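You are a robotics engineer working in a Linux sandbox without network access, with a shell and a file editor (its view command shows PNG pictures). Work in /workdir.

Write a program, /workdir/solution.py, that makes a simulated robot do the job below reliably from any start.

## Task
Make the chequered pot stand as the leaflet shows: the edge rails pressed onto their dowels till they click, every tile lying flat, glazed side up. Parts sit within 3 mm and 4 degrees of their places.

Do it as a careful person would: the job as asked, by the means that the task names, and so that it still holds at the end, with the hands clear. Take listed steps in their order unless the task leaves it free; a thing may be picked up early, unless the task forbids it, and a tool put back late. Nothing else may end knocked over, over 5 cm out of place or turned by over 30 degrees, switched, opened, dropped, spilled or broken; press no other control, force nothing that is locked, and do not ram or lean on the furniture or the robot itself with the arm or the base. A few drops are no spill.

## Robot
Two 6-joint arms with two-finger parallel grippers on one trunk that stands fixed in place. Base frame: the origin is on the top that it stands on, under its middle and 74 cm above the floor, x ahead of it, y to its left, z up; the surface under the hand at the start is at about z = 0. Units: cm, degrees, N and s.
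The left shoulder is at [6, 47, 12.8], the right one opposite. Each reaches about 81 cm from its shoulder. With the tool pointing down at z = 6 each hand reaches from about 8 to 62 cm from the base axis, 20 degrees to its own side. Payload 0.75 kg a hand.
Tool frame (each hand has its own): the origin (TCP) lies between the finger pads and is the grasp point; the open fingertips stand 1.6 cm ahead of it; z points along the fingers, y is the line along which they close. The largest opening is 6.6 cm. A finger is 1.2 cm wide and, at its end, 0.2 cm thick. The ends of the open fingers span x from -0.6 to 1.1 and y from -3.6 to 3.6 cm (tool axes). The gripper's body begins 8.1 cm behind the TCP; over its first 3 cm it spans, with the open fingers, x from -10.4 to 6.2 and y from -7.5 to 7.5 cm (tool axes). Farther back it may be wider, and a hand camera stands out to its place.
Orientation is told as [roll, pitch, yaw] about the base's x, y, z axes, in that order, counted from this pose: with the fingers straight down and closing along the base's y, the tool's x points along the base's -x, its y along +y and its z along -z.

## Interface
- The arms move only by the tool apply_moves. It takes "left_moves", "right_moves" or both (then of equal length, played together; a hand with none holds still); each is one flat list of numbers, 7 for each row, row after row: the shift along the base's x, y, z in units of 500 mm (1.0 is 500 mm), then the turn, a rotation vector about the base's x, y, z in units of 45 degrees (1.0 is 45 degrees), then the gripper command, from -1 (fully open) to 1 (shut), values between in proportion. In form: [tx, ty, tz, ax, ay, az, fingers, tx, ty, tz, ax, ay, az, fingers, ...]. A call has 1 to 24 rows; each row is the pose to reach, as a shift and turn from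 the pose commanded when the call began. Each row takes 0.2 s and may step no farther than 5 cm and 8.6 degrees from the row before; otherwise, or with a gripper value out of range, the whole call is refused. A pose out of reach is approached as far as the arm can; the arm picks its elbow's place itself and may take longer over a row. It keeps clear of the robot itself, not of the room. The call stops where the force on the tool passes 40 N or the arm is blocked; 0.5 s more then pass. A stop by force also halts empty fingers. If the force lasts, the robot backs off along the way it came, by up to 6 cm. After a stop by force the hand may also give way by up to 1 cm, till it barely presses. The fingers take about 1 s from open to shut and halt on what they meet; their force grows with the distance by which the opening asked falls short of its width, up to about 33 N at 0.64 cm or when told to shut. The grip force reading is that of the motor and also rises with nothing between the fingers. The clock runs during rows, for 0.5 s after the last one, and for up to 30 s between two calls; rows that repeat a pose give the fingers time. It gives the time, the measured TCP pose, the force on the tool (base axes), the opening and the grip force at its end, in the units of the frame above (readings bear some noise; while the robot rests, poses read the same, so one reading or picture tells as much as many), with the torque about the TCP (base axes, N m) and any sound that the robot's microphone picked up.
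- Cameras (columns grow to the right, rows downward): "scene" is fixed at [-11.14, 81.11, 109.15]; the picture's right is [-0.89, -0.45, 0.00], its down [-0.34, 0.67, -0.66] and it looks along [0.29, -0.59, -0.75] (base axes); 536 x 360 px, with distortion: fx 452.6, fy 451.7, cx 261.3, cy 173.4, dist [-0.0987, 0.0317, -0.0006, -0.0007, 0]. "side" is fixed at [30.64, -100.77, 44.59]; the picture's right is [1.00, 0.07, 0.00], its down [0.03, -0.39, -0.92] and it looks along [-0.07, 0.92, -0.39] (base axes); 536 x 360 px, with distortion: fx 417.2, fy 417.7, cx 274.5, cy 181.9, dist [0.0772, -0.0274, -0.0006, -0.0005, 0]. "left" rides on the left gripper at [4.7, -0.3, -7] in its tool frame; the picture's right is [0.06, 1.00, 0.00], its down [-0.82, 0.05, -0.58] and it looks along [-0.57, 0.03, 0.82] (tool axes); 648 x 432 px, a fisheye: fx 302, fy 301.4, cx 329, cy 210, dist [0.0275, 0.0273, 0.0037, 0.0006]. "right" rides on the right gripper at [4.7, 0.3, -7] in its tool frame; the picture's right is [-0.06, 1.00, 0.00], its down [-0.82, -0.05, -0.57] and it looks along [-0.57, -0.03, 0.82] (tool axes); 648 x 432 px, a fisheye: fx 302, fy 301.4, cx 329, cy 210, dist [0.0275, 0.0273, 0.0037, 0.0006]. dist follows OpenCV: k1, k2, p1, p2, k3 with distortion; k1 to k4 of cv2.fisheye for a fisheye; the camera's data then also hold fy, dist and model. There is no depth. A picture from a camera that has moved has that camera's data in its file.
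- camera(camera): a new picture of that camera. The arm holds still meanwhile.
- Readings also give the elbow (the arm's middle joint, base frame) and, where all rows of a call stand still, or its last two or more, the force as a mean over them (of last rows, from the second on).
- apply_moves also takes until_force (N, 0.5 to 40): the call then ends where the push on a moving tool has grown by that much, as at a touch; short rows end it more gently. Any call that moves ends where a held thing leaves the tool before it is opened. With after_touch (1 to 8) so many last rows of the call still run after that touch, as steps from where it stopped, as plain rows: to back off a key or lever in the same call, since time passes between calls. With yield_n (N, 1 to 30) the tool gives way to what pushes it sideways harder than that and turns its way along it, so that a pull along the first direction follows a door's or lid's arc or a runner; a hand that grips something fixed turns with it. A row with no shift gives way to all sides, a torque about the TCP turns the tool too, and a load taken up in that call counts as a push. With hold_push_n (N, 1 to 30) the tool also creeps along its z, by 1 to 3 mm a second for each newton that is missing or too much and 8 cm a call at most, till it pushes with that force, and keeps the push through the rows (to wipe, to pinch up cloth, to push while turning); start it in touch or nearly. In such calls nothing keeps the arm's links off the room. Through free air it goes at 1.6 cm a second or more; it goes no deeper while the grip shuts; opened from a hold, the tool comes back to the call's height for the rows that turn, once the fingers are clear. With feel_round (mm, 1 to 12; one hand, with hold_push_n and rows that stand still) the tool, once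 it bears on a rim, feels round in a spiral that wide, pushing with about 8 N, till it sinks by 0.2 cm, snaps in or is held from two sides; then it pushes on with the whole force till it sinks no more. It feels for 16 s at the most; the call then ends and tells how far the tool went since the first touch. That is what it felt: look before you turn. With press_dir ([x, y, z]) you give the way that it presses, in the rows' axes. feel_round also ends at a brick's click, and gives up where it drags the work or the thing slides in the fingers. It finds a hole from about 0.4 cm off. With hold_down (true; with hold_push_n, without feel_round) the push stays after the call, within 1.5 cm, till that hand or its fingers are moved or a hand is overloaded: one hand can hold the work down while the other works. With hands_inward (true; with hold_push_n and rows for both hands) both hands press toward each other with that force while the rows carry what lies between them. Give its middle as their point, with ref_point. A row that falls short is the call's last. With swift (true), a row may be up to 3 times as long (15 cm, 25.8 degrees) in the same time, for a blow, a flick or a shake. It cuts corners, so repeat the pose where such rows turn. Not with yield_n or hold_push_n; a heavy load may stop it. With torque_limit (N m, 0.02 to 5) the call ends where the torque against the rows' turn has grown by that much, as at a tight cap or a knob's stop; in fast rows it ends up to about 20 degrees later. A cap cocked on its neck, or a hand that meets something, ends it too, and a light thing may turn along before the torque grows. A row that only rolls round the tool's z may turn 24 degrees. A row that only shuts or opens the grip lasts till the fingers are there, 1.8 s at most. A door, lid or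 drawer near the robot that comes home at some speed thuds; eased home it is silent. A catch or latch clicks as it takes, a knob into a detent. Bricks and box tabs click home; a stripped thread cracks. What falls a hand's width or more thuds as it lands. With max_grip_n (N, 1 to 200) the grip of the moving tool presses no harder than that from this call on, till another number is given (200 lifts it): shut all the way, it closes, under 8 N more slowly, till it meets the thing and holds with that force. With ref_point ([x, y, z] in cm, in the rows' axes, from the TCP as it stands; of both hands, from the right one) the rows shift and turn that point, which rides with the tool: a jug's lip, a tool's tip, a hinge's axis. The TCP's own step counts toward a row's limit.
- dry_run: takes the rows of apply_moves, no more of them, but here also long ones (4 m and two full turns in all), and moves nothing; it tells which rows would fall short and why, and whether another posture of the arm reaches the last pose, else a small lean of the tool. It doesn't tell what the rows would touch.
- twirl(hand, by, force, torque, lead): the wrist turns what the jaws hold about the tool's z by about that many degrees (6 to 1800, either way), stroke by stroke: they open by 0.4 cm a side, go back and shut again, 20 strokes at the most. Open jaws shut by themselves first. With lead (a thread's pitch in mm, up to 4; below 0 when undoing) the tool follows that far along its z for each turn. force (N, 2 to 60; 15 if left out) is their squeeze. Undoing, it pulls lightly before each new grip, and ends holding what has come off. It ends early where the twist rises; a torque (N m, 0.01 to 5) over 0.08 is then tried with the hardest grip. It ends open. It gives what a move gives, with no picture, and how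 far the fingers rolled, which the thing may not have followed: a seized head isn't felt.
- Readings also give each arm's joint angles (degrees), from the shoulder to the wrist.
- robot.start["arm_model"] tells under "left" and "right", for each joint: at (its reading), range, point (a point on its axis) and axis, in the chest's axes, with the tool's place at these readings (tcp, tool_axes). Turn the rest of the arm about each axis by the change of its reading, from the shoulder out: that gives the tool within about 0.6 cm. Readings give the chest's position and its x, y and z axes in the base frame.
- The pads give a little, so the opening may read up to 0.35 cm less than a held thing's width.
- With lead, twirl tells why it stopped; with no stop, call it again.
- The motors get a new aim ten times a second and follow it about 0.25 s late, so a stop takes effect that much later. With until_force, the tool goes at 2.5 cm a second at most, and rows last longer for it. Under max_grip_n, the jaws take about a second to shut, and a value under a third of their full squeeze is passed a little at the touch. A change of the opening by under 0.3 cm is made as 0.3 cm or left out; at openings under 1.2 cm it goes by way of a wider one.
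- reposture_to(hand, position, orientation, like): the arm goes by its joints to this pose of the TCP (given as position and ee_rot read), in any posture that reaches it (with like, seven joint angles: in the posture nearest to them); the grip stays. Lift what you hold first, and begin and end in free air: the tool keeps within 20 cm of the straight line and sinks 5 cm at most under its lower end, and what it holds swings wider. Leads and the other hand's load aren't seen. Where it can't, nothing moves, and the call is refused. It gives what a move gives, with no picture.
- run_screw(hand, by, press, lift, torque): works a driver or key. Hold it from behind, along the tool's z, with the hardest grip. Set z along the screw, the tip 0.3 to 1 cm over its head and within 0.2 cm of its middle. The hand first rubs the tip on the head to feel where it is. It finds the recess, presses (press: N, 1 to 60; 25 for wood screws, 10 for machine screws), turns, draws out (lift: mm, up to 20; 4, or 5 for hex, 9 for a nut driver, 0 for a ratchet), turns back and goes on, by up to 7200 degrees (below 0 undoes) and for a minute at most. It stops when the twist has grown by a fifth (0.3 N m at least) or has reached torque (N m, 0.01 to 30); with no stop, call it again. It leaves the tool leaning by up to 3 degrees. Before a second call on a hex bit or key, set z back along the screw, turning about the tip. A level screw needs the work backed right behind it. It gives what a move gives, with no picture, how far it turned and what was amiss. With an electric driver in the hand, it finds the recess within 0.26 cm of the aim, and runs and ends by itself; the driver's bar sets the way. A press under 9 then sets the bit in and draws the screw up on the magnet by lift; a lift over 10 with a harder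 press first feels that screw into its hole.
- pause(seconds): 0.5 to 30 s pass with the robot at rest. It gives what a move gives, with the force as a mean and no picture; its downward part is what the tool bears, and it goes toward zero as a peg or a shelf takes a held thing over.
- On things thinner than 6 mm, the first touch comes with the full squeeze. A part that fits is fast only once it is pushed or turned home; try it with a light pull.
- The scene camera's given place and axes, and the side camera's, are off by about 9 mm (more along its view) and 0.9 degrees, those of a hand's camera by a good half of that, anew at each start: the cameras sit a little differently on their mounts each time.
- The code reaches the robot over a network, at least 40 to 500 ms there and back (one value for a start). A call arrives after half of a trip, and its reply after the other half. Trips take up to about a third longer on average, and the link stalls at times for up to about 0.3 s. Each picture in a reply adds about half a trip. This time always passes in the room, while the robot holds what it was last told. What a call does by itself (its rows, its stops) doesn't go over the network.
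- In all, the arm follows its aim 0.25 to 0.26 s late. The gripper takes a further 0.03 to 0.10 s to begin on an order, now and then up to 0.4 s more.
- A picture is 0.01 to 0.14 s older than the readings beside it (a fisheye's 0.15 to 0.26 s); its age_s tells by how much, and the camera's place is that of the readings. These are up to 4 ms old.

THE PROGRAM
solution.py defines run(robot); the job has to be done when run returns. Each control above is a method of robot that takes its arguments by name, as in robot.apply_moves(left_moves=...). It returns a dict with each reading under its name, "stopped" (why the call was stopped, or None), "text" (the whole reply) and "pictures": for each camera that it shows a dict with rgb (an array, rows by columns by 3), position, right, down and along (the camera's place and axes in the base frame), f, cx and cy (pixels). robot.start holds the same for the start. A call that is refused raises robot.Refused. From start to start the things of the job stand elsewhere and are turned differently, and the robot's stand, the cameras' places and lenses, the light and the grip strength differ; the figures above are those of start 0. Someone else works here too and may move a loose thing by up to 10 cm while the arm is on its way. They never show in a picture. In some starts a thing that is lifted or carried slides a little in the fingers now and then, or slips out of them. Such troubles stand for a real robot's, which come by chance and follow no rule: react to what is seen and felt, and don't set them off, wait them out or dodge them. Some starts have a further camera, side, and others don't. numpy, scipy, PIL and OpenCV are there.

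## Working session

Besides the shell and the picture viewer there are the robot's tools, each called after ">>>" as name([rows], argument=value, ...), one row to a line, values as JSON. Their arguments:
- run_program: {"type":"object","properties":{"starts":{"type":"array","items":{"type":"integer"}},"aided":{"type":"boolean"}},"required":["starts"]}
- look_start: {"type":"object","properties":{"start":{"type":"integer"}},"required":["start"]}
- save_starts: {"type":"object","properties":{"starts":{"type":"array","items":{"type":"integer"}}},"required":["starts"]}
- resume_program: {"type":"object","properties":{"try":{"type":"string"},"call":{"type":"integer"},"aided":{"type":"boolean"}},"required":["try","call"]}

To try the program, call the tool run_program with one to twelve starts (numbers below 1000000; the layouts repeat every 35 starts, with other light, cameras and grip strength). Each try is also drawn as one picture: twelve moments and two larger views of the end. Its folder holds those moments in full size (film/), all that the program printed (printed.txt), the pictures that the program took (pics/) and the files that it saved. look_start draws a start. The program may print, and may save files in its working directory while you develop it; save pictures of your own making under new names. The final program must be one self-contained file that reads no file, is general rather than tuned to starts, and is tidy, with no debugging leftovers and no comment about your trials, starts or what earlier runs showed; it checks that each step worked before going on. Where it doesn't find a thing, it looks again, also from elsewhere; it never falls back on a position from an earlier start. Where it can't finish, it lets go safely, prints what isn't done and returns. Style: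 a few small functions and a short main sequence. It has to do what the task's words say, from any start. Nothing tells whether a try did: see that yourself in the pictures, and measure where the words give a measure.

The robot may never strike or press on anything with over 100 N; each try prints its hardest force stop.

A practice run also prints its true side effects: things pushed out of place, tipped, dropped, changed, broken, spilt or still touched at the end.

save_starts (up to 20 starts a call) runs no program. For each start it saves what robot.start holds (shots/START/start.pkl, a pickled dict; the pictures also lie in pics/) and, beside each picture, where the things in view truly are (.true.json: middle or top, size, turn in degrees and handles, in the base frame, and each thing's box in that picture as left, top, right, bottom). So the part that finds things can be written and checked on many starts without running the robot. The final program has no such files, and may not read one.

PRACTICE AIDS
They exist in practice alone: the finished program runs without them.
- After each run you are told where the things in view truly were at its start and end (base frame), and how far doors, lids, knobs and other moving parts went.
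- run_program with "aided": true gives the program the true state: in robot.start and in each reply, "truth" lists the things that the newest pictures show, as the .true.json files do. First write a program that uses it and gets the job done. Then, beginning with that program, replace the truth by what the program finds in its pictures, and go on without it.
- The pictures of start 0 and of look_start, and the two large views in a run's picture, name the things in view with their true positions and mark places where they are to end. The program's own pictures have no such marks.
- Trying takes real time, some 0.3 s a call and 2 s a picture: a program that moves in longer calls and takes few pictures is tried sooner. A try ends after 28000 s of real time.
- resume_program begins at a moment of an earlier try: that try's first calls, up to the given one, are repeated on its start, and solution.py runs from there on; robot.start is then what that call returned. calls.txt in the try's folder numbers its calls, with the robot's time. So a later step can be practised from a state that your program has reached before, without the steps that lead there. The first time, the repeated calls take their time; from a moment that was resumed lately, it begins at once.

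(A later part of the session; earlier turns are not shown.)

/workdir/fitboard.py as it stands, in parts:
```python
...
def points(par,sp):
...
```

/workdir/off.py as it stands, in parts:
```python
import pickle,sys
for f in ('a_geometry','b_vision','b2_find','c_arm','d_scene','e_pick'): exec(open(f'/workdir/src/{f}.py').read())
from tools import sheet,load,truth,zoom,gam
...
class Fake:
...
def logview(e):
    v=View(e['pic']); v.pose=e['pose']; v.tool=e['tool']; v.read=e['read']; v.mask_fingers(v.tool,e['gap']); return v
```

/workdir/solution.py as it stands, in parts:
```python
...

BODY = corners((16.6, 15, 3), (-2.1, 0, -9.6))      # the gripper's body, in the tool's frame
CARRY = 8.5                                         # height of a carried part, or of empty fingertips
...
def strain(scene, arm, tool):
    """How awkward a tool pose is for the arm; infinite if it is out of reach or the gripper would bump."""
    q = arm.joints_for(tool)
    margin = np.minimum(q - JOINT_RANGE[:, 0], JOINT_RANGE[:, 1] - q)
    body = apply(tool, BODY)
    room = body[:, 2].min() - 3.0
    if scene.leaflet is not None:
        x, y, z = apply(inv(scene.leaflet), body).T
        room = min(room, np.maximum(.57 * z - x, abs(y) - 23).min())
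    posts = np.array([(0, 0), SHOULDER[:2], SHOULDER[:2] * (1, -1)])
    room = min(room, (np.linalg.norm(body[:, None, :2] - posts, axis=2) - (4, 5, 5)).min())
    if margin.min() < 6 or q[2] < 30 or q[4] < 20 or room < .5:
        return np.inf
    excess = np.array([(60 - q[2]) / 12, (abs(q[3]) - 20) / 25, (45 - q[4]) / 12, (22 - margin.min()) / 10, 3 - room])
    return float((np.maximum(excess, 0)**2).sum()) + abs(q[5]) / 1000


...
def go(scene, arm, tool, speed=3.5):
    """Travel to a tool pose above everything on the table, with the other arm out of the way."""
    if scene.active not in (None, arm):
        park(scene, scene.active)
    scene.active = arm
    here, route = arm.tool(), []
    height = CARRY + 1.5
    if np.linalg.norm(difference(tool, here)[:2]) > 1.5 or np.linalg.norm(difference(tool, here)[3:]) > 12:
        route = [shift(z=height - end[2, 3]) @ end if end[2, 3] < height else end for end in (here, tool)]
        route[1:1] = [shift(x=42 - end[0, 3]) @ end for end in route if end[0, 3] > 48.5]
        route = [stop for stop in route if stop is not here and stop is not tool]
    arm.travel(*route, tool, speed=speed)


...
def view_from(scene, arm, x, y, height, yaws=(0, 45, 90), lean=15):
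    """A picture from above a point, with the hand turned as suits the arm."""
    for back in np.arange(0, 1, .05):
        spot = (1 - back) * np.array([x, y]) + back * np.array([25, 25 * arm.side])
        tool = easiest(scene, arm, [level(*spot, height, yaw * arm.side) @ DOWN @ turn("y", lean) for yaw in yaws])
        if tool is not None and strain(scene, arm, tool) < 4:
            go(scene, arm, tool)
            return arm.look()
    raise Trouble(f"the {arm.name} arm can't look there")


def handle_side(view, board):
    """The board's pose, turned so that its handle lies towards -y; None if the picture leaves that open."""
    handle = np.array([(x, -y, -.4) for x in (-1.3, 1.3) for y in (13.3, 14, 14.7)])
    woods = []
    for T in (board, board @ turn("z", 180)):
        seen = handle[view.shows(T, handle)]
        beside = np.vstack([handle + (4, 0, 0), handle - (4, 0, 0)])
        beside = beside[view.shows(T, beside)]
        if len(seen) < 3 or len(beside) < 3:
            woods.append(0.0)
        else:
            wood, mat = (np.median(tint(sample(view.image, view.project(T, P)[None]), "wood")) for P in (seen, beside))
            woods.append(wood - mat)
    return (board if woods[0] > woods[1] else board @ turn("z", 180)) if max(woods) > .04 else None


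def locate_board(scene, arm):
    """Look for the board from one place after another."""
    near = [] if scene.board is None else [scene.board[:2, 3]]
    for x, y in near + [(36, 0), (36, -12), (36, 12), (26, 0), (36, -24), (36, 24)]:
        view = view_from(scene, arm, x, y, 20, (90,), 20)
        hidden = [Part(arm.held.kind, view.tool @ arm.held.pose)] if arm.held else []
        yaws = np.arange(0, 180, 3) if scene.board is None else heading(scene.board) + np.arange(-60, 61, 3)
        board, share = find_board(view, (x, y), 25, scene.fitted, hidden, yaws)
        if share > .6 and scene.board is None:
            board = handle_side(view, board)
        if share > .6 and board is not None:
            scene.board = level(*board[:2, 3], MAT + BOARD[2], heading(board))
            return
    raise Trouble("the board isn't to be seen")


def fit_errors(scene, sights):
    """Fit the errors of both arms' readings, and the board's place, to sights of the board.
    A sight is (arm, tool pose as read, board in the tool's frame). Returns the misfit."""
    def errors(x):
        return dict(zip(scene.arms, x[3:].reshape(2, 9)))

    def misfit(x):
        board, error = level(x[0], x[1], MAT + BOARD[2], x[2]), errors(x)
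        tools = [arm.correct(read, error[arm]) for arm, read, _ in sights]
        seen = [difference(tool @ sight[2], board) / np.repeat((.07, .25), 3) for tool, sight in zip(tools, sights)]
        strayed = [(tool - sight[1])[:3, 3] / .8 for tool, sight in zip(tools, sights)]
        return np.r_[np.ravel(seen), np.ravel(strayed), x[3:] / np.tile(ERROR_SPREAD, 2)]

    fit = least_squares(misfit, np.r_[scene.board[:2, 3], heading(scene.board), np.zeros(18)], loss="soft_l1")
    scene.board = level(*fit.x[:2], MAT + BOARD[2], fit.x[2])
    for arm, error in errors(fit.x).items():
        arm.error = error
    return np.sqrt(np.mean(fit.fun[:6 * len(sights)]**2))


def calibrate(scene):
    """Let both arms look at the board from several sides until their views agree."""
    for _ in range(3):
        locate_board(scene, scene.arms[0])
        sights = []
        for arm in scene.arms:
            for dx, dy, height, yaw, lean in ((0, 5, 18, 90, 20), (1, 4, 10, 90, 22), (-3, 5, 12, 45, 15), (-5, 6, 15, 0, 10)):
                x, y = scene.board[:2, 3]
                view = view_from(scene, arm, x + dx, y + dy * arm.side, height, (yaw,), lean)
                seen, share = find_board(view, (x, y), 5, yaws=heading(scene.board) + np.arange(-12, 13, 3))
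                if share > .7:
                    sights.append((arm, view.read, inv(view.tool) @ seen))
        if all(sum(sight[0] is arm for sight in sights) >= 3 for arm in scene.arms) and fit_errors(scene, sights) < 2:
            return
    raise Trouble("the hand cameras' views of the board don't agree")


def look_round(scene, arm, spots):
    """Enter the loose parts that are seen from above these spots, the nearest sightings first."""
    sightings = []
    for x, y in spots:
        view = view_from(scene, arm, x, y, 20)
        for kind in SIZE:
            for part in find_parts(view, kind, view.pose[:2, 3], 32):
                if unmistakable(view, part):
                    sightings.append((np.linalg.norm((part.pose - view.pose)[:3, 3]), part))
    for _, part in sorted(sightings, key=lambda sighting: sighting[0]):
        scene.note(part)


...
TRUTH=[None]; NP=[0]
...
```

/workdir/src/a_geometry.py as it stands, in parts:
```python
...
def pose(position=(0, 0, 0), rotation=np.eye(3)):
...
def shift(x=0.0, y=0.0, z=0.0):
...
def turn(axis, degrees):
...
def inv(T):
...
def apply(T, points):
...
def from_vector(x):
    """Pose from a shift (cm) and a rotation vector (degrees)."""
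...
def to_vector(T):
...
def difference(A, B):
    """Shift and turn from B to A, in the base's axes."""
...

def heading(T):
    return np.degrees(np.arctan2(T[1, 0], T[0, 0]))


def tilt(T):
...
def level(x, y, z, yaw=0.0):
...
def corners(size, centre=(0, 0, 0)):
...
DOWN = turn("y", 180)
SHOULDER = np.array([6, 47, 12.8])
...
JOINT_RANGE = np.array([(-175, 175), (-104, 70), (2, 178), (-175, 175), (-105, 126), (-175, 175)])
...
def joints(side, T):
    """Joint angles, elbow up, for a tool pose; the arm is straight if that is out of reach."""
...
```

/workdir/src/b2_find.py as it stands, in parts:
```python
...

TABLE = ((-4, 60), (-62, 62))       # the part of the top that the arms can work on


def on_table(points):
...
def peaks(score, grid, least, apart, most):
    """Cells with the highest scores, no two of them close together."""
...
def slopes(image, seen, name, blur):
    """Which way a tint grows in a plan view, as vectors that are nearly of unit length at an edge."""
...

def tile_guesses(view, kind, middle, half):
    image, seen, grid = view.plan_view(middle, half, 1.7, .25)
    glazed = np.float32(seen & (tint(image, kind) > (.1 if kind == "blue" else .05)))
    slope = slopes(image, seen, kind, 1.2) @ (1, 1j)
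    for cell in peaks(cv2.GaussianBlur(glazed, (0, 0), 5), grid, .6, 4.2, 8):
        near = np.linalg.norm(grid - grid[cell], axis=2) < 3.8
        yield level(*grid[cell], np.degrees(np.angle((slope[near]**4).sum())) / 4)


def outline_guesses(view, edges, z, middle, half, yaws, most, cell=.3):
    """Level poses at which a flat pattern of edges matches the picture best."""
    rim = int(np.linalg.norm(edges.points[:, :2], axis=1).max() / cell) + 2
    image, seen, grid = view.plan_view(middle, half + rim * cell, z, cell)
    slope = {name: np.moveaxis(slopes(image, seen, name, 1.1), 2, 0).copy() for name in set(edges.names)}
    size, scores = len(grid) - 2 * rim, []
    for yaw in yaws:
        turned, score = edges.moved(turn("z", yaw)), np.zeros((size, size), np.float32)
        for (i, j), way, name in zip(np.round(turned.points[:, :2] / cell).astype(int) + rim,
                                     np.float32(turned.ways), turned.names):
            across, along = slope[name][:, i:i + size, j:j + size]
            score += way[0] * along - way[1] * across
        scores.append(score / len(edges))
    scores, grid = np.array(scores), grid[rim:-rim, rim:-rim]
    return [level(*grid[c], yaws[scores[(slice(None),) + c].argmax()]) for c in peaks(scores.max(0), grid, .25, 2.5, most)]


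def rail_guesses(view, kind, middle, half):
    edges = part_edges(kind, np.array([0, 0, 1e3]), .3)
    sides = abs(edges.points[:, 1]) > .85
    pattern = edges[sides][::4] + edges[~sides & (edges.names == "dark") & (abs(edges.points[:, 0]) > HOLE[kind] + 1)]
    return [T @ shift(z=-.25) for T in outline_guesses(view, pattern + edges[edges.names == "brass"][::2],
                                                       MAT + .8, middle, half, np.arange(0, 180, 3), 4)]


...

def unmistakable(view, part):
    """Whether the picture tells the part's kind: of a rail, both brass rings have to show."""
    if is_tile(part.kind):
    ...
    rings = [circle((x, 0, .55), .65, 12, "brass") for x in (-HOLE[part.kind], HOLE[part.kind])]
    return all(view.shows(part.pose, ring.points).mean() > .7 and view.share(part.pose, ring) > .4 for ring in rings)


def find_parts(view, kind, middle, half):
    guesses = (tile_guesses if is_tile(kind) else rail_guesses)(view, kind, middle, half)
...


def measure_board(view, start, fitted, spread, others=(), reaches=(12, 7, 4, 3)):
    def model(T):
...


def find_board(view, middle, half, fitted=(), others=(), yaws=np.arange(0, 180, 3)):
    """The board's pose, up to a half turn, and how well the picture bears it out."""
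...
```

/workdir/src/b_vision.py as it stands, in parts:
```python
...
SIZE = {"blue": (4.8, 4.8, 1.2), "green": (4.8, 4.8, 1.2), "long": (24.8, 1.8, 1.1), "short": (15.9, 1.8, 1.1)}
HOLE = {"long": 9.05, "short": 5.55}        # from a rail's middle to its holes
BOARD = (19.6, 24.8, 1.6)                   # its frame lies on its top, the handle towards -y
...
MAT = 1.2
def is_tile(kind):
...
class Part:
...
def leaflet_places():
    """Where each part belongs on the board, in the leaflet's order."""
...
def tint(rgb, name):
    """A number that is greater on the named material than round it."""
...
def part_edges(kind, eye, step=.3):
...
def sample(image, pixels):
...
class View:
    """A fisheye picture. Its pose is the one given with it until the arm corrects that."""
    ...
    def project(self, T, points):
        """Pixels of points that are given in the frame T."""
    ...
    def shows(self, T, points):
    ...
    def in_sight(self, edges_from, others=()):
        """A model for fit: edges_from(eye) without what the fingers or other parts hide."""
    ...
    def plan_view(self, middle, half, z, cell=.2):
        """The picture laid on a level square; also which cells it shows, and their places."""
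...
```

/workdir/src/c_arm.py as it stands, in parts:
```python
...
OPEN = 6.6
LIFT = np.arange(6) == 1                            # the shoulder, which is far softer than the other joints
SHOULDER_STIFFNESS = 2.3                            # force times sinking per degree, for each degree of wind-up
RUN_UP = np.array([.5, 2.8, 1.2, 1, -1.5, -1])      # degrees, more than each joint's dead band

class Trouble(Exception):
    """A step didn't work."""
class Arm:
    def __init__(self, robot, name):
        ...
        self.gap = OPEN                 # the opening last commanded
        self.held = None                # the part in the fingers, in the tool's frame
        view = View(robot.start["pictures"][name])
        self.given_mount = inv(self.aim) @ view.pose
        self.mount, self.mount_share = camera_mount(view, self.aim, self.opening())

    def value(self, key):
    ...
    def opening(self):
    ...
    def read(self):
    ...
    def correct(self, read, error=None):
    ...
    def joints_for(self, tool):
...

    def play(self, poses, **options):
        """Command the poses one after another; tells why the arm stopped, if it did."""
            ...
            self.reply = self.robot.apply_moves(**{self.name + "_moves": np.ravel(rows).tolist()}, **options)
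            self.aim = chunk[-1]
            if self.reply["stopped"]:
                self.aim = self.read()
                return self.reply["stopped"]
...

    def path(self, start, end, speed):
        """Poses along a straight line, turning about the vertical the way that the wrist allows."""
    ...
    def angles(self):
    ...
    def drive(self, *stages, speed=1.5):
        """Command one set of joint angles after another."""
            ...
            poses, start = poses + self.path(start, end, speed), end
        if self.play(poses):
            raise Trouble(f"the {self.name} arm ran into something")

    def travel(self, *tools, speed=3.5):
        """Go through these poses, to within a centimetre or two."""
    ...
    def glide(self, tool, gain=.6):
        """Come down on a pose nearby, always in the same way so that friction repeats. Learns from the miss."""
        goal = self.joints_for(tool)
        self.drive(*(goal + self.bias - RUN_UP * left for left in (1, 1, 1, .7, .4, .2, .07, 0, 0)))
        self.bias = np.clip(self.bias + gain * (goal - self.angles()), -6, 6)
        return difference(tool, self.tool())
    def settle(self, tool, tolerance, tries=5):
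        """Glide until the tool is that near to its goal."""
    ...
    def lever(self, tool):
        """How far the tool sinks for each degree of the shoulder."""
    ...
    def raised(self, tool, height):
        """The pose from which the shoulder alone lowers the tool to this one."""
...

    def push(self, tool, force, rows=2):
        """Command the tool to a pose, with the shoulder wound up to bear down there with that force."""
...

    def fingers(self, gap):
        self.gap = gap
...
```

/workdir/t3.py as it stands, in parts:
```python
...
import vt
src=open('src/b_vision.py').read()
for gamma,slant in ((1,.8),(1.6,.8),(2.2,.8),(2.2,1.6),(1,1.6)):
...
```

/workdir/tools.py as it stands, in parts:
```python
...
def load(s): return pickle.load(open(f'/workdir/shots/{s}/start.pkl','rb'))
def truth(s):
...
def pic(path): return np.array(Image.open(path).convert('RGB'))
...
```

```bash
cd /workdir; python3 - <<'E'
s=open('src/b2_find.py').read()
a=s.index('def tile_guesses'); b=s.index('def outline_guesses')
s=s[:a]+'''def tile_guesses(view, kind, middle, half, z):
    image, seen, grid = view.plan_view(middle, half, z, .25)
    glazed = np.float32(seen & (tint(image, kind) > (.1 if kind == "blue" else .05)))
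    slope = slopes(image, seen, kind, 1.2) @ (1, 1j)
    for cell in peaks(cv2.GaussianBlur(glazed, (0, 0), 5), grid, .6, 4.2, 12):
        near = np.linalg.norm(grid - grid[cell], axis=2) < 3.8
        yield level(*grid[cell], np.degrees(np.angle((slope[near]**4).sum())) / 4)


'''+s[b:]
a=s.index('def rail_guesses'); b=s.index('def unmistakable')
s=s[:a]+'''def rail_guesses(view, kind, middle, half, z):
    edges = part_edges(kind, np.array([0, 0, 1e3]), .3)
    sides = abs(edges.points[:, 1]) > .85
    pattern = edges[sides][::4] + edges[~sides & (edges.names == "dark") & (abs(edges.points[:, 0]) > HOLE[kind] + 1)]
    return [T @ shift(z=-.25) for T in outline_guesses(view, pattern + edges[edges.names == "brass"][::2],
                                                       z + .3, middle, half, np.arange(0, 180, 3), 8)]


def measure(view, part, spread, others=(), start=None):
    """The part's pose by its edges near where it is thought to be, and how well they bear that out."""
    model = view.in_sight(lambda eye: part_edges(part.kind, eye), others)
    T, share = view.fit(model, part.pose if start is None else start, spread, (14, 9, 6, 4, 3), part.pose)
    edges = model(T)
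    if is_tile(part.kind):
        return T, share * min(1, len(edges) / 40)
    return T, share * (view.share(T, edges[edges.names == "brass"]) > .25)


def measure_loose(view, part, others=()):
    """Like measure, for a part that may lie anyhow: a tile's outline leaves its slant in some doubt."""
    if not is_tile(part.kind):
        return measure(view, part, (2, 2, .8, 2, 2, 5), others)
    spread = (2, 2, 1, 15, 15, 20)
    best = measure(view, part, spread, others)
    if .4 < best[1] < .93:
        flat = Part(part.kind, level(*best[0][:3, 3], heading(best[0])))
        slants = [turn(axis, angle) for axis in "xy" for angle in (-20, 20)]
        best = max([best] + [measure(view, flat, spread, others, flat.pose @ S) for S in slants], key=lambda fit: fit[1])
    return best


'''+s[b:]
a=s.index('def find_parts'); b=s.index('def measure_board')
s=s[:a]+'''def find_parts(view, kind, middle, half, z=MAT + .5):
    guesses = (tile_guesses if is_tile(kind) else rail_guesses)(view, kind, middle, half, z)
    found = [measure_loose(view, Part(kind, guess)) for guess in guesses]
    return [Part(kind, T) for T, share in found if share > SURE and -1.5 < T[2, 3] < 7 and tilt(T) < 45]


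'''+s[b:]
s=s.replace('''TABLE = ((-4, 60), (-62, 62))       # the part of the top that the arms can work on
''','''TABLE = ((-4, 60), (-62, 62))       # the part of the top that the arms can work on
SURE = .6                           # share of its edges that a thing has to show
''')
s=s.replace('view.share(part.pose, ring) > .4','view.share(part.pose, ring) > .25').replace('''    return all(view.shows(part.pose, ring.points).mean() > .7 and view.share(part.pose, ring) > .25 for ring in rings)''','''    return all(view.shows(part.pose, ring.points).mean() > .7 and view.share(part.pose, ring) > .25 for ring in rings)''')
open('src/b2_find.py','w').write(s)

s=open('src/b_vision.py').read()
s=s.replace('''HOLE = {''','''NAME = {"blue": "blue tile", "green": "green tile", "long": "long rail", "short": "short rail"}
HOLE = {''')
open('src/b_vision.py','w').write(s)

s=open('src/c_arm.py').read()
s=s.replace('''            self.aim = chunk[-1]
''','''            self.aim = chunk[-1]
            self.sounds += str(self.reply.get("heard") or "")
''')
s=s.replace('''        self.held = None                # the part in the fingers, in the tool's frame
''','''        self.held = None                # the part in the fingers, in the tool's frame
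        self.sounds = ""                # what was heard during its moves
''')
a=s.index('    def play'); b=s.index('    def path')
s=s[:a]+'''    def play(self, poses):
        """Command the poses one after another."""
        fingers = 1 - 2 * self.gap / OPEN
        for first in range(0, len(poses), 20):
            chunk = poses[first:first + 20]
            rows = [np.r_[difference(T, self.aim) / (50, 50, 50, 45, 45, 45), fingers] for T in chunk]
            self.reply = self.robot.apply_moves(**{self.name + "_moves": np.ravel(rows).tolist()})
            self.sounds += str(self.reply.get("heard") or "")
            self.aim = self.read() if self.reply["stopped"] else chunk[-1]
            if self.reply["stopped"]:
                raise Trouble(self.reply["stopped"])

'''+s[b:]
s=s.replace('''        if self.play(poses):
            raise Trouble(f"the {self.name} arm ran into something")
''','''        self.play(poses)
''')
s=s.replace('''        self.drive(*(goal + self.bias - RUN_UP * left for left in (1, 1, 1, .7, .4, .2, .07, 0, 0)))
''','''        stages = [goal + self.bias - RUN_UP * left for left in (1, 1, .7, .4, .2, .07, 0, 0)]
        if self.tool()[2, 3] < tool[2, 3] + .7:
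            stages[:0] = [joints(self.side, self.aim) - LIFT * RUN_UP] * 2
        self.drive(stages[0], *stages)
''')
a=s.index('    def push'); b=s.index('    def fingers')
s=s[:a]+'''    def push(self, tool, wind=0.0):
        """Command a pose without a run-up; wind is by how many degrees more the shoulder is to bear down."""
        q = self.joints_for(tool) + self.bias + LIFT * wind
        self.drive(q, q, speed=1)

    def rise(self, height):
        """Lift by the shoulder alone, which hardly sways the tool."""
        q = joints(self.side, self.aim)
        q[1] = self.angles()[1] + self.bias[1] - SHOULDER_PLAY - height / self.lever(self.tool())
        self.drive(q, q, speed=2)

'''+s[b:]
s=s.replace("SHOULDER_STIFFNESS = 2.3                            # force times sinking per degree, for each degree of wind-up\n","SHOULDER_PLAY = 2.2                                 # degrees of its command that friction swallows at a reversal\n")
open('src/c_arm.py','w').write(s)
E
cat > src/d_scene.py <<'E'


# ---------------------------------------------------------------- what is known of the table

BODY = corners((16.6, 15, 3), (-2.1, 0, -9.6))          # the gripper's body, in the tool's frame
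CARRY = 10.0                                            # height at which the tool crosses the table
ERROR_SPREAD = (1.2, .5, .5, 3, 1.3, 2.5, .6, .6, .6)   # how far readings err: six joints and a shift


class Scene:
    def __init__(self, robot):
        self.arms = [Arm(robot, "right"), Arm(robot, "left")]
        self.active = None      # the arm that isn't parked
        self.board = None
        self.leaflet = None     # frame at the foot of the leaflet, which leans back behind the board
        self.loose = []         # parts that lie about
        self.fitted = []        # parts in their places, in the board's frame

    def open_places(self):
        return [place for place in leaflet_places()
                if all(distance(part.pose, place.pose) > 2 for part in self.fitted)]

    def others(self, part=None):
        fitted = [Part(other.kind, self.board @ other.pose) for other in self.fitted if other is not part]
        return fitted + [other for other in self.loose if other is not part]

    def leaflet_room(self, points):
        if self.leaflet is None:
            return np.inf
        x, y, z = apply(inv(self.leaflet), points).T
        return np.maximum(.57 * z - x, abs(y) - 23).min()

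    def note(self, part):
        """Enter a part that was seen, unless it is known already or only printed on the leaflet."""
        known = any(distance(part.pose, other.pose) < 2.6 and
                    (other in self.loose or other.kind == part.kind and part.pose[2, 3] < other.pose[2, 3] + .8)
                    for other in self.others())
        if not known and self.leaflet_room(part.pose[None, :3, 3]) > 1:
            self.loose.append(part)


def strain(scene, arm, tool):
    """How awkward a tool pose is for the arm; infinite if it is out of reach or the gripper would bump."""
    q = arm.joints_for(tool)
    margin = np.minimum(q - JOINT_RANGE[:, 0], JOINT_RANGE[:, 1] - q)
    body = apply(tool, BODY)
    posts = np.array([(0, 0), SHOULDER[:2], SHOULDER[:2] * (1, -1)])
    room = min(body[:, 2].min() - 3, scene.leaflet_room(body),
               (np.linalg.norm(body[:, None, :2] - posts, axis=2) - (4, 5, 5)).min())
    if margin.min() < 6 or q[2] < 30 or q[4] < 20 or room < .5:
        return np.inf
    excess = np.array([(60 - q[2]) / 12, (abs(q[3]) - 20) / 25, (45 - q[4]) / 12, (22 - margin.min()) / 10, 3 - room])
    return float((np.maximum(excess, 0)**2).sum()) + abs(q[5]) / 1000


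def go(scene, arm, tool, speed=3.5):
    """Travel to a tool pose above everything on the table, with the other arm out of the way."""
    if scene.active not in (None, arm):
        park(scene, scene.active)
    scene.active = arm
    here, route = arm.tool(), []
    if distance(tool, here) > 1.5 or np.linalg.norm(difference(tool, here)[3:]) > 12:
        route = [shift(z=CARRY - end[2, 3]) @ end if end[2, 3] < CARRY else end for end in (here, tool)]
        route[1:1] = [shift(x=42 - end[0, 3]) @ end for end in route if end[0, 3] > 48.5 and distance(tool, here) > 12]
        route = [stop for stop in route if stop is not here and stop is not tool]
    arm.travel(*route, tool, speed=speed)


def park(scene, arm):
    scene.active = None
    go(scene, arm, shift(27, 42 * arm.side, 22) @ DOWN)
    scene.active = None


def view_from(scene, arm, x, y, height=20, yaws=(0, 45, 90), lean=15):
    """A picture from above a point, or from as near to it as the arm comes with ease."""
    for back in np.arange(0, 1, .05):
        spot = (1 - back) * np.array([x, y]) + back * np.array([25, 25 * arm.side])
        tools = [level(*spot, height, yaw * arm.side) @ DOWN @ turn("y", lean) for yaw in yaws]
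        tool = min(tools, key=lambda tool: strain(scene, arm, tool))
        if strain(scene, arm, tool) < 4:
            go(scene, arm, tool)
            return arm.look()
    raise Trouble(f"the {arm.name} arm can't look there")


# ---------------------------------------------------------------- the board and the arms' errors

def handle_side(view, board):
    """The board's pose, turned so that its handle lies towards -y; None if the picture leaves that open."""
    handle = np.array([(x, -y, -.4) for x in (-1.3, 1.3) for y in (13.3, 14, 14.7)])
    woods = []
    for T in (board, board @ turn("z", 180)):
        seen = handle[view.shows(T, handle)]
        beside = np.vstack([handle + (4, 0, 0), handle - (4, 0, 0)])
        beside = beside[view.shows(T, beside)]
        if len(seen) < 3 or len(beside) < 3:
            woods.append(0.0)
        else:
            wood, mat = (np.median(tint(sample(view.image, view.project(T, P)[None]), "wood")) for P in (seen, beside))
            woods.append(wood - mat)
    return (board if woods[0] > woods[1] else board @ turn("z", 180)) if max(woods) > .04 else None


def in_fingers(arm, view):
    return [Part(arm.held.kind, view.tool @ arm.held.pose)] if arm.held else []


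def keep_board(scene, seen):
    scene.board = level(*seen[:2, 3], MAT + BOARD[2], heading(seen))
    return seen


def locate_board(scene, arm):
    """Look for the board from one place after another."""
    near = [] if scene.board is None else [scene.board[:2, 3]]
    for x, y in near + [(36, 0), (36, -12), (36, 12), (26, 0), (36, -24), (36, 24)]:
        view = view_from(scene, arm, x, y, 20, (90,), 20)
        yaws = np.arange(0, 180, 3) if scene.board is None else heading(scene.board) + np.arange(-60, 61, 3)
        board, share = find_board(view, (x, y), 25, scene.fitted, in_fingers(arm, view), yaws)
        if share > SURE and scene.board is None:
            board = handle_side(view, board)
        if share > SURE and board is not None:
            return keep_board(scene, board)
    raise Trouble("the board isn't to be seen")


def see_board(scene, arm, view, hiding=()):
    """The board's pose as this picture shows it near where it was; None if it doesn't."""
    hiding = in_fingers(arm, view) + scene.loose + list(hiding)
    seen, share = measure_board(view, scene.board, scene.fitted, (1, 1, .3, .8, .8, 2), hiding)
    if share < .7:
        starts = [scene.board @ shift(x, y) for x in (-.6, 0, .6) for y in (-.6, 0, .6) if x or y]
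        fits = [measure_board(view, start, scene.fitted, (1, 1, .3, .8, .8, 2), hiding) for start in starts]
        seen, share = max([(seen, share)] + fits, key=lambda fit: fit[1])
    return keep_board(scene, seen) if share > .55 else None


def fit_errors(scene, sights):
    """Fit the errors of both arms' readings, and the board's place, to sights of the board.
    A sight is (arm, tool pose as read, board in the tool's frame). Returns the misfit."""
    def errors(x):
        return dict(zip(scene.arms, x[3:].reshape(2, 9)))

    def misfit(x):
        board, error = level(x[0], x[1], MAT + BOARD[2], x[2]), errors(x)
        tools = [arm.correct(read, error[arm]) for arm, read, _ in sights]
        seen = [difference(tool @ sight[2], board) / np.repeat((.07, .25), 3) for tool, sight in zip(tools, sights)]
        strayed = [(tool - sight[1])[:3, 3] / .8 for tool, sight in zip(tools, sights)]
        return np.r_[np.ravel(seen), np.ravel(strayed), x[3:] / np.tile(ERROR_SPREAD, 2)]

    fit = least_squares(misfit, np.r_[scene.board[:2, 3], heading(scene.board), np.zeros(18)], loss="soft_l1")
    scene.board = level(*fit.x[:2], MAT + BOARD[2], fit.x[2])
    for arm, error in errors(fit.x).items():
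        arm.error = error
    return np.sqrt(np.mean(fit.fun[:6 * len(sights)]**2))


def calibrate(scene):
    """Let both arms look at the board from several sides until their views agree."""
    for _ in range(3):
        locate_board(scene, scene.arms[0])
        sights = []
        for arm in scene.arms:
            for dx, dy, height, yaw, lean in ((0, 5, 18, 90, 20), (1, 4, 10, 90, 22), (-3, 5, 12, 45, 15), (-5, 6, 13, 0, 10)):
                x, y = scene.board[:2, 3]
                view = view_from(scene, arm, x + dx, y + dy * arm.side, height, (yaw,), lean)
                seen, share = find_board(view, (x, y), 5, yaws=heading(scene.board) + np.arange(-12, 13, 3))
                if share > .7:
                    sights.append((arm, view.read, inv(view.tool) @ seen))
        if all(sum(sight[0] is arm for sight in sights) >= 3 for arm in scene.arms) and fit_errors(scene, sights) < 2:
            scene.leaflet = shift(*scene.board[:2, 3] + (15.2, -2))
            return
    raise Trouble("the hand cameras' views of the board don't agree")


# ---------------------------------------------------------------- the loose parts

def look_round(scene, arm, spots, yaws=(0, 45, 90)):
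    """Enter the loose parts that are seen from above these spots, the nearest sightings first."""
    sightings = []
    for x, y in spots:
        view = view_from(scene, arm, x, y, yaws=yaws)
        for kind in {place.kind for place in scene.open_places()}:
            parts = find_parts(view, kind, view.pose[:2, 3], 32)
            if scene.fitted:
                parts += find_parts(view, kind, scene.board[:2, 3], 13, scene.board[2, 3] + 1.3)
            sightings += [(np.linalg.norm((part.pose - view.pose)[:3, 3]), part) for part in parts if unmistakable(view, part)]
    for _, part in sorted(sightings, key=lambda sighting: sighting[0]):
        scene.note(part)


def survey(scene):
    y = scene.board[1, 3]
    for arm in scene.arms[::-1]:
        look_round(scene, arm, [(17, 9 * arm.side), (22, y + 29 * arm.side), (30, 46 * arm.side), (44, y + 29 * arm.side)])


def search(scene, kind, count):
    """Look from further places until that many loose parts of the kind are known."""
    y = scene.board[1, 3]
    spots = [(x, y + dy * arm.side, yaw, arm) for yaw in (90, 0, 45) for arm in scene.arms
             for x, dy in ((42, 28), (46, 40), (26, 38), (18, 24), (18, 6), (35, 4))]
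    for x, y, yaw, arm in spots:
        if sum(part.kind == kind for part in scene.loose) >= count:
            return
        look_round(scene, arm, [(x, y)], (yaw,))
E
cat > src/e_pick.py <<'E'


# ---------------------------------------------------------------- choosing and taking a part

LEANS = {20: 0, 10: .3, 28: .6, 0: .8}      # leans of the tool (degrees), with how little they are liked
TIP = corners((1.3, 0, 0), (.35, 0, 1.6))   # the corners of the fingertips, in the tool's frame


def bite(kind, hold):
    """How far the fingertips reach below a part's top; hold is the tool's pose in the part's frame."""
    return SIZE[kind][2] / 2 - apply(hold, TIP)[:, 2].min()


def grip(kind, lean, along=0.0):
    """A hold by the very top of a part's sides, which leaves the fingers clear of ribs and neighbours."""
    hold = shift(along) @ DOWN @ turn("y", lean) @ shift(-.35, 0, -1.6)
    return shift(z=bite(kind, hold) - (.6 if is_tile(kind) else .68)) @ hold


def holds(kind):
    offsets = {"long": (0, 2.5, 5), "short": (0, 2)}.get(kind, (0,))
    return [(cost + along / 5, grip(kind, lean, along)) for lean, cost in LEANS.items() for along in offsets]


def quarters(kind):
    return [turn("z", angle) for angle in range(0, 360, 90 if is_tile(kind) else 180)]


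def opening_for(kind):
    return 6.2 if is_tile(kind) else 3.8


def crowded(scene, part, tool):
    """Whether the open fingers would come down on the board or on another part."""
    half = opening_for(part.kind) / 2
    tips = apply(tool, [(x, side * (half + y), z) for side in (1, -1) for x in (-.3, 1)
                        for y, z in ((0, 1.6), (.3, 1.6), (.7, .6))])
    boxes = [(other.pose, other.size) for other in scene.others(part)]
    boxes.append((scene.board @ shift(z=-BOARD[2] / 2), np.array(BOARD)))
    return any((abs(apply(inv(T), tips)) < size / 2 + (.25, .25, .05)).all(1).any() for T, size in boxes)


def best_pick(scene, arm, part, hold):
    """(cost, the part's pose turned as it is to be gripped)"""
    options = [(strain(scene, arm, T @ hold) + strain(scene, arm, shift(z=7) @ T @ hold) / 4
                + 20 * crowded(scene, part, T @ hold), T) for T in (part.pose @ Q for Q in quarters(part.kind))]
    return min(options, key=lambda option: option[0])


def best_drop(scene, arm, kind, goal, hold):
    """(cost, the quarter turn of the goal that suits the arm)"""
    options = [(strain(scene, arm, goal @ Q @ hold) + strain(scene, arm, shift(z=5) @ goal @ Q @ hold) / 4, Q)
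               for Q in quarters(kind)]
    return min(options, key=lambda option: option[0])


def choose(scene, places):
    """The next job: (arm, part, hold, place). The place is None if the part has to go to the other arm first."""
    kind = places[0].kind
    parts = [part for part in scene.loose if part.kind == kind]
    if not parts:
        raise Trouble(f"no {NAME[kind]} is to be found")
    ways = [(arm, cost, hold) for arm in scene.arms for cost, hold in holds(kind)]
    pick = np.array([[cost + best_pick(scene, arm, part, hold)[0] for arm, cost, hold in ways] for part in parts])
    drop = np.array([[best_drop(scene, arm, kind, scene.board @ place.pose, hold)[0] for arm, _, hold in ways]
                     for place in places])
    direct = pick[:, None] + drop
    relayed = pick.min(1)[:, None] + drop.min(1) + 6
    cost = np.minimum(np.minimum(direct.min(2), relayed), 1e3)
    pairs = zip(*linear_sum_assignment(cost))
    i, j = min(pairs, key=lambda ij: (cost[ij] > 15, ways[pick[ij[0]].argmin()][0] is not scene.active, cost[ij]))
    if cost[i, j] >= 1e3:
        raise Trouble(f"no arm can bring a {NAME[kind]} to its place")
    if direct[i, j].min() <= relayed[i, j]:
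        arm, _, hold = ways[direct[i, j].argmin()]
        return arm, parts[i], hold, places[j]
    arm, _, hold = ways[pick[i].argmin()]
    return arm, parts[i], hold, None


def see_again(scene, arm, part):
    """Bring a loose part's pose up to date, or strike it off if it isn't there."""
    view = arm.look()
    seen, share = measure_loose(view, part, scene.others(part))
    if share < .8:
        fits = [measure_loose(view, other, scene.others(part))
                for other in find_parts(view, part.kind, part.pose[:2, 3], 5, part.pose[2, 3])]
        seen, share = max([(seen, share)] + [fit for fit in fits if distance(fit[0], part.pose) < 2.5], key=lambda fit: fit[1])
    if share < SURE:
        scene.loose.remove(part)
        raise Trouble(f"the {NAME[part.kind]} isn't where it was")
    part.pose = seen


def holding(arm):
    return abs(arm.opening() + .1 - arm.held.size[1]) < .35


def see_held(arm, view, just_taken=False):
    """Bring the held part's pose in the fingers up to date; it may have slid."""
    part = in_fingers(arm, view)[0]
    seen, share = measure(view, part, (.6, .15, .5, 4, 6, 4))
    if not just_taken:
        steady, steady_share = measure(view, part, (.1, .05, .05, .5, .4, .5))
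        if steady_share > max(share - .08, SURE) and abs(difference(seen, steady)[:3]).max() < .25:
            seen, share = steady, steady_share
    if share < .7:
        slid = [measure(view, part, (1, .2, 1, 6, 20, 6), start=part.pose @ shift(x, 0, z) @ turn("y", angle))
                for x in (-.6, 0, .6) for z in (0, -.4) for angle in (-12, 0, 12)]
        seen, share = max([(seen, share + .05)] + slid, key=lambda fit: fit[1])
    if share < .5 or not holding(arm):
        raise Trouble(f"the {NAME[part.kind]} doesn't sit well in the fingers")
    arm.held.pose = inv(view.tool) @ seen


def pick_up(scene, arm, part, hold):
    def above(height):
        cost, T = best_pick(scene, arm, part, hold)
        if cost == np.inf:
            raise Trouble(f"the {NAME[part.kind]} lies awkwardly")
        return shift(z=max(height - 1.5, 0)) @ T @ shift(z=min(height, 1.5)) @ hold

    arm.gap = opening_for(part.kind)
    for _ in range(3):
        go(scene, arm, above(6))
        see_again(scene, arm, part)
        if np.linalg.norm(difference(above(6), arm.tool())[3:]) < 12:
            break
    arm.glide(above(2.6), .9)
    for _ in range(3):
        arm.glide(above(1.5))
        see_again(scene, arm, part)
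        miss = difference(above(1.5), arm.tool())
        if np.linalg.norm(miss[:3]) < .7 and np.linalg.norm(miss[3:]) < 6:
            break
        go(scene, arm, above(3.5))
    arm.settle(above(0), .16, 3)
    taken = best_pick(scene, arm, part, hold)[1]
    arm.fingers(0)
    arm.held = Part(part.kind, inv(arm.tool()) @ taken)
    scene.loose.remove(part)
    if not holding(arm):
        arm.held = None
        arm.fingers(opening_for(part.kind))
        raise Trouble(f"the fingers missed the {NAME[part.kind]}")
    arm.travel(shift(z=4.5) @ arm.tool(), speed=1.5)
    see_held(arm, arm.look(), True)


def free_spot(scene, arm, taker):
    """Where the held part can lie so that the taker gets it again: before the board or, a rail, on its ribs."""
    kind, hold = arm.held.kind, inv(arm.held.pose)
    if is_tile(kind):
        spots = [scene.board @ level(-14.5, y, .6 - BOARD[2], yaw) for y in range(-30, 31, 3) for yaw in (0, 45)]
    else:
        spots = [scene.board @ level(x, y, 1.05, 90) for x in (-3.9, 0, 3.9) for y in (0,)]
        spots += [scene.board @ level(0, y, 1.05) for y in (-6.5, -1.3, 1.3, 6.5) if kind == "short"]

    def cost(spot):
        near = min([distance(spot, part.pose) for part in scene.loose], default=np.inf)
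        take = min(cost + best_pick(scene, taker, Part(kind, spot), hold)[0] for cost, hold in holds(kind))
        return best_drop(scene, arm, kind, spot, hold)[0] + take + 8 * max(8.5 - near, 0)**2

    spot = min(spots, key=cost)
    if cost(spot) > 100:
        raise Trouble(f"there is no room to put the {NAME[kind]} down")
    return spot @ best_drop(scene, arm, kind, spot, hold)[1]


def put_down(scene, arm, taker):
    spot = free_spot(scene, arm, taker)
    tool = spot @ inv(arm.held.pose)
    go(scene, arm, shift(z=4.5) @ tool, 2.5)
    arm.glide(shift(z=1.6) @ tool, .9)
    arm.glide(tool)
    scene.loose.append(Part(arm.held.kind, spot))
    release(arm, opening_for(arm.held.kind))


def release(arm, gap):
    arm.held = None
    arm.rise(-.6)
    arm.fingers(gap)
    arm.rise(2.2)
E
cat > src/f_fit.py <<'E'


# ---------------------------------------------------------------- fitting a part

DOWEL, RIDGE = 1.05, .5     # heights over the board that a rail and a tile have to pass
FEEL = [(0, 0), (1, 0), (-1, 0), (0, 1), (1, 1), (-1, 1), (0, -1), (-1, -1), (1, -1), (0, 0)]


def line_up(scene, arm, place, rim):
    """Steer the held part over its place by sight. Returns the tool's pose with the part level with the rim."""
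    cost, quarter = best_drop(scene, arm, place.kind, scene.board @ place.pose, inv(arm.held.pose))
    if cost == np.inf:
        raise Trouble(f"the {NAME[place.kind]} can't be fitted as it is held")

    def above(board, height):
        return board @ shift(z=height) @ place.pose @ quarter @ inv(arm.held.pose)

    board, height = scene.board, 4.5
    for _ in range(6):
        if height > 3:
            go(scene, arm, above(board, height), 2.5)
        else:
            arm.glide(above(board, height + .8), .9)
            arm.glide(above(board, height))
        view, aimed = arm.look(), above(board, height)
        see_held(arm, view)
        board = see_board(scene, arm, view)
        if board is None:
            board, height = locate_board(scene, arm), 4.5
        elif distance(above(board, height), aimed) < (1.5 if height > 3 else .5):
            if height < 3:
                arm.settle(arm.raised(above(board, rim), .35), .07 if is_tile(place.kind) else .06, 6)
                return above(board, rim)
            height = 1.8
    raise Trouble(f"the {NAME[place.kind]} can't be lined up")


def sink(arm, touch, depth):
    """Lower the tool below its pose at the rim. While the part is caught there, slide it about under a light load."""
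    drift, wind = np.zeros(3), 0.0
    for spot in FEEL:
        for _ in range(3):
            arm.push(pose(drift) @ arm.raised(touch, -depth), wind)
            miss = difference(touch, arm.tool())[:3]
            if miss[2] > .6 * depth:
                return True
            wind = min(wind + .15, max(.9 - depth, 0))
            miss = (miss + (touch @ DOWN)[:3, :2] @ spot * .15) * (1, 1, 0)
            size = np.linalg.norm(miss)
            drift += miss * np.clip(1.3 * size, .1, .25) / size
            if size < .06:
                break
    return False


def inspect(scene, arm, place, view):
    """A part's pose from its place, as a shift and turn; None if it isn't seen there."""
    board = see_board(scene, arm, view, [Part(place.kind, scene.board @ place.pose)])
    if board is None:
        return None
    part = Part(place.kind, board @ place.pose)
    spread = (.5, .5, .3, 5, 5, 5) if is_tile(place.kind) else (.5, .5, .3, 1, 3, 2)
    seen, share = measure(view, part, spread, scene.others(place))
    return to_vector(inv(part.pose) @ seen) if share > .5 else None


def back_off(arm):
    arm.gap = OPEN
    arm.travel(shift(z=3.5) @ arm.tool(), speed=1.5)
    return arm.look()


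def fingertips_on(scene, arm, part, spots=(0,)):
    """Bring the shut fingertips just over the part's top. Returns the tool's pose where they touch it."""
    tools = [(cost, part.pose @ Q @ shift(z=bite(part.kind, hold)) @ hold) for Q in quarters(part.kind)
             for lean, cost in LEANS.items() for hold in (grip(part.kind, lean, along) for along in spots)]
    touch = min(tools, key=lambda option: option[0] + strain(scene, arm, option[1])
                + np.linalg.norm(difference(option[1], arm.tool())[3:]) / 60)[1]
    arm.gap = 0
    go(scene, arm, shift(z=4) @ touch)
    arm.glide(shift(z=1.4) @ touch, .9)
    arm.settle(arm.raised(touch, .4), .15, 3)
    return touch


def clicked(arm):
    return arm.sounds.rfind("snap") > arm.sounds.rfind("pop") or "click" in arm.sounds


def press_home(scene, arm, place):
    """Press the rail with the fingertips, harder and harder, until it clicks."""
    for along in (0, .6 * HOLE[place.kind], -.6 * HOLE[place.kind]):
        if clicked(arm):
            return
        touch = fingertips_on(scene, arm, Part(place.kind, scene.board @ place.pose @ shift(along, 0, .2)))
        for wind in np.arange(.8, 14, .6):
            arm.push(touch, wind)
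            if clicked(arm) or arm.value("force")[2] > 31 or np.linalg.norm(arm.value("force")) > 35:
                break
        arm.rise(2.5)
    if not clicked(arm):
        raise Trouble(f"the {NAME[place.kind]} doesn't click")


def fit_rail(scene, arm, place):
    arm.sounds = ""
    for _ in range(4):
        if sink(arm, line_up(scene, arm, place, DOWEL), .7):
            break
        arm.rise(1.5)
    else:
        raise Trouble(f"the {NAME[place.kind]} doesn't go onto its dowels")
    arm.push(arm.tool())
    release(arm, 2.6)
    off = inspect(scene, arm, place, back_off(arm))
    if not clicked(arm) and (off is None or abs(off[1]) > .25 or abs(off[0]) > .4 or off[2] > .85 or abs(off[4:]).max() > 2):
        raise Trouble(f"the {NAME[place.kind]} isn't on its dowels")
    press_home(scene, arm, place)
    scene.fitted.append(place)


def lies_flat(off):
    return off is not None and np.hypot(*off[:2]) < .25 and off[2] < .25 and np.hypot(*off[3:5]) < 3 and abs(off[5]) < 3


def nudge(scene, arm, place, off):
    """Draw a tile that rides on a rib towards its pocket, with the fingertips on its glaze."""
    tile = scene.board @ place.pose @ from_vector(off)
    touch = fingertips_on(scene, arm, Part(place.kind, level(*tile[:3, 3], heading(tile))))
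    arm.push(touch, .6)
    way = (scene.board @ place.pose - tile)[:3, 3] * (1, 1, 0)
    goal = pose(way * (1 + .12 / (np.linalg.norm(way) + .01))) @ arm.tool()
    drift = np.zeros(3)
    for _ in range(4):
        drift += difference(goal, arm.tool())[:3] * (1, 1, 0)
        arm.push(pose(drift) @ touch, .8)
    arm.rise(2.5)


def lay_tile(scene, arm, place):
    touch = line_up(scene, arm, place, RIDGE)
    sink(arm, touch, RIDGE - np.clip(bite(place.kind, inv(arm.held.pose)) - .42, .17, .38))
    release(arm, 4.95)
    for _ in range(5):
        off = inspect(scene, arm, place, back_off(arm))
        if lies_flat(off):
            scene.fitted.append(place)
            return
        if off is None or np.hypot(*off[:2]) > 1.2:
            break
        nudge(scene, arm, place, off)
    raise Trouble(f"the {NAME[place.kind]} doesn't lie in its pocket")
E
cat > src/g_main.py <<'E'


# ---------------------------------------------------------------- the job

def next_step(scene):
    places = scene.open_places()
    places = [place for place in places if place.kind == places[0].kind]
    search(scene, places[0].kind, len(places))
    arm, part, hold, place = choose(scene, places)
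    pick_up(scene, arm, part, hold)
    if place is None:
        put_down(scene, arm, scene.arms[arm is scene.arms[0]])
    elif is_tile(place.kind):
        lay_tile(scene, arm, place)
    else:
        fit_rail(scene, arm, place)


def recover(scene):
    """Free the working hand and see what has become of things near it."""
    arm = scene.active
    if arm is None:
        return
    spot = arm.tool()[:2, 3]
    if arm.held and holding(arm):
        arm.rise(2)
        put_down(scene, arm, arm)
    arm.held = None
    arm.rise(2)
    arm.gap = OPEN
    look_round(scene, arm, [spot])


def assemble(scene):
    troubles = 0
    while scene.open_places():
        try:
            next_step(scene)
        except Trouble as trouble:
            troubles += 1
            print(f"Trying again: {trouble}.")
            if troubles > 12:
                raise
            recover(scene)


def run(robot):
    scene = Scene(robot)
    for arm in scene.arms:
        park(scene, arm)
    calibrate(scene)
    survey(scene)
    assemble(scene)
    park(scene, scene.active)
E
python3 - <<'E'
s=open('/workdir/src/a_geometry.py').read()
s=s.replace('''def heading(T):''','''def distance(A, B):
    """How far two poses are apart as seen from above."""
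    return np.linalg.norm(A[:2, 3] - B[:2, 3])


def heading(T):''')
open('/workdir/src/a_geometry.py','w').write(s)
E
cat > exp/dbg.py <<'E'


# ---- development wrapper
import pickle, time, traceback, copy, sys
LOG=[]; OUT=open('out.txt','w'); np.set_printoptions(linewidth=200,suppress=True,precision=2)
SC=[None]; TRUTH=[None]; NP=[0]; NC=[0]; NOW=[0]
def say(*a): OUT.write(' '.join([f'[{NC[0]} {NOW[0]}]']+[str(x) for x in a])+'\n'); OUT.flush()
def print(*a): say('PRINT',*a)
def snap():
    s=SC[0]
    if s is None: return None
    return dict(board=s.board,leaflet=s.leaflet,loose=[(p.kind,p.pose) for p in s.loose],fitted=[(p.kind,p.pose) for p in s.fitted],active=s.active and s.active.name,
      arms={a.name:dict({k:copy.copy(v) for k,v in a.__dict__.items() if k not in('robot','reply','held')},held=a.held and (a.held.kind,a.held.pose.copy())) for a in s.arms})
class Rb:
    def __init__(s,r): s.r=r; s.start=r.start; s.Refused=r.Refused
    def apply_moves(s,**k):
        R=s.r.apply_moves(**k); NC[0]+=1; NOW[0]=R['time']
        if R.get('heard') or R['stopped']: say('   !!',R.get('heard'),(R['stopped'] or '')[:150])
        return R
    def camera(s,**k):
        s.last=s.r.camera(**k); NC[0]+=1; NP[0]+=1; TRUTH[0]=s.last.get('truth')
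        if s.last.get('heard'): say('   !! camera heard',s.last['heard'])
        return s.last
def stack(): return '>'.join(f.name for f in traceback.extract_stack() if f.name in TRACK)
_play=Arm.play; _look=Arm.look
def play(self,poses):
    try: _play(self,poses)
    finally: LOG.append(dict(tag='play',call=NC[0],n=self.name,aim=self.aim,read=self.read(),tool=self.tool(),bias=self.bias.copy(),reply={k:v for k,v in self.reply.items() if k not in('truth','pictures','text')},rows=len(poses),where=stack()))
def look(self):
    v=_look(self); r=self.robot.last; pic=dict(r['pictures'][self.name]); pic['rgb']=cv2.imencode('.png',pic['rgb'])[1]
    LOG.append(dict(tag='pic',call=NC[0],k=NP[0],n=self.name,pic=pic,pose=v.pose,tool=v.tool,read=v.read,gap=self.opening()+(.1 if self.held else 0),truth=TRUTH[0],held=self.held and (self.held.kind,self.held.pose.copy()),where=stack(),time=NOW[0],scene=snap()))
    return v
Arm.play=play; Arm.look=look
_init=Scene.__init__
def init(self,robot): _init(self,robot); SC[0]=self
Scene.__init__=init
def dump(): pickle.dump(LOG,open('log.pkl','wb'))
TRACK={'calibrate','survey','search','pick_up','put_down','line_up','sink','press_home','nudge','recover','back_off','release','locate_board','settle','park','check_all'}
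def wrap(name,after=None,before=None):
    f=globals()[name]
    def g(*a,**k):
        if before: before(*a,**k)
        r=f(*a,**k)
        if after: after(r,*a,**k)
        return r
    globals()[name]=g
def near(T):
    if not TRUTH[0]: return ''
    t=min(TRUTH[0],key=lambda t:np.linalg.norm(T[:3,3]-t['centre'])); return f"truth {t['name'][:5]} {t['centre']} yaw {t['yaw']} tilt {t['tilt']}"
wrap('fit_errors',lambda r,s,g:say('calib',round(r,2),len(g),to_vector(s.board)[[0,1,5]],*[(a.error,round(a.mount_share,2)) for a in s.arms]))
wrap('survey',lambda r,s:say('survey',{k:sum(p.kind==k for p in s.loose) for k in SIZE}))
wrap('look_round',lambda r,s,a,sp,*k:len(sp)==1 and say(' look_round',a.name,np.round(sp[0]),{k:sum(p.kind==k for p in s.loose) for k in SIZE}))
wrap('next_step',before=lambda s:LOG.append(dict(tag='step',call=NC[0],scene=snap())))
wrap('choose',lambda r,s,p:say('JOB',r[0].name,r[1].kind,r[1].pose[:3,3],'tilt',round(tilt(r[1].pose)),'->',r[3] and r[3].pose[:2,3],'lean',round(to_vector(r[2]@DOWN)[4]),'x',r[2][0,3].round(1)))
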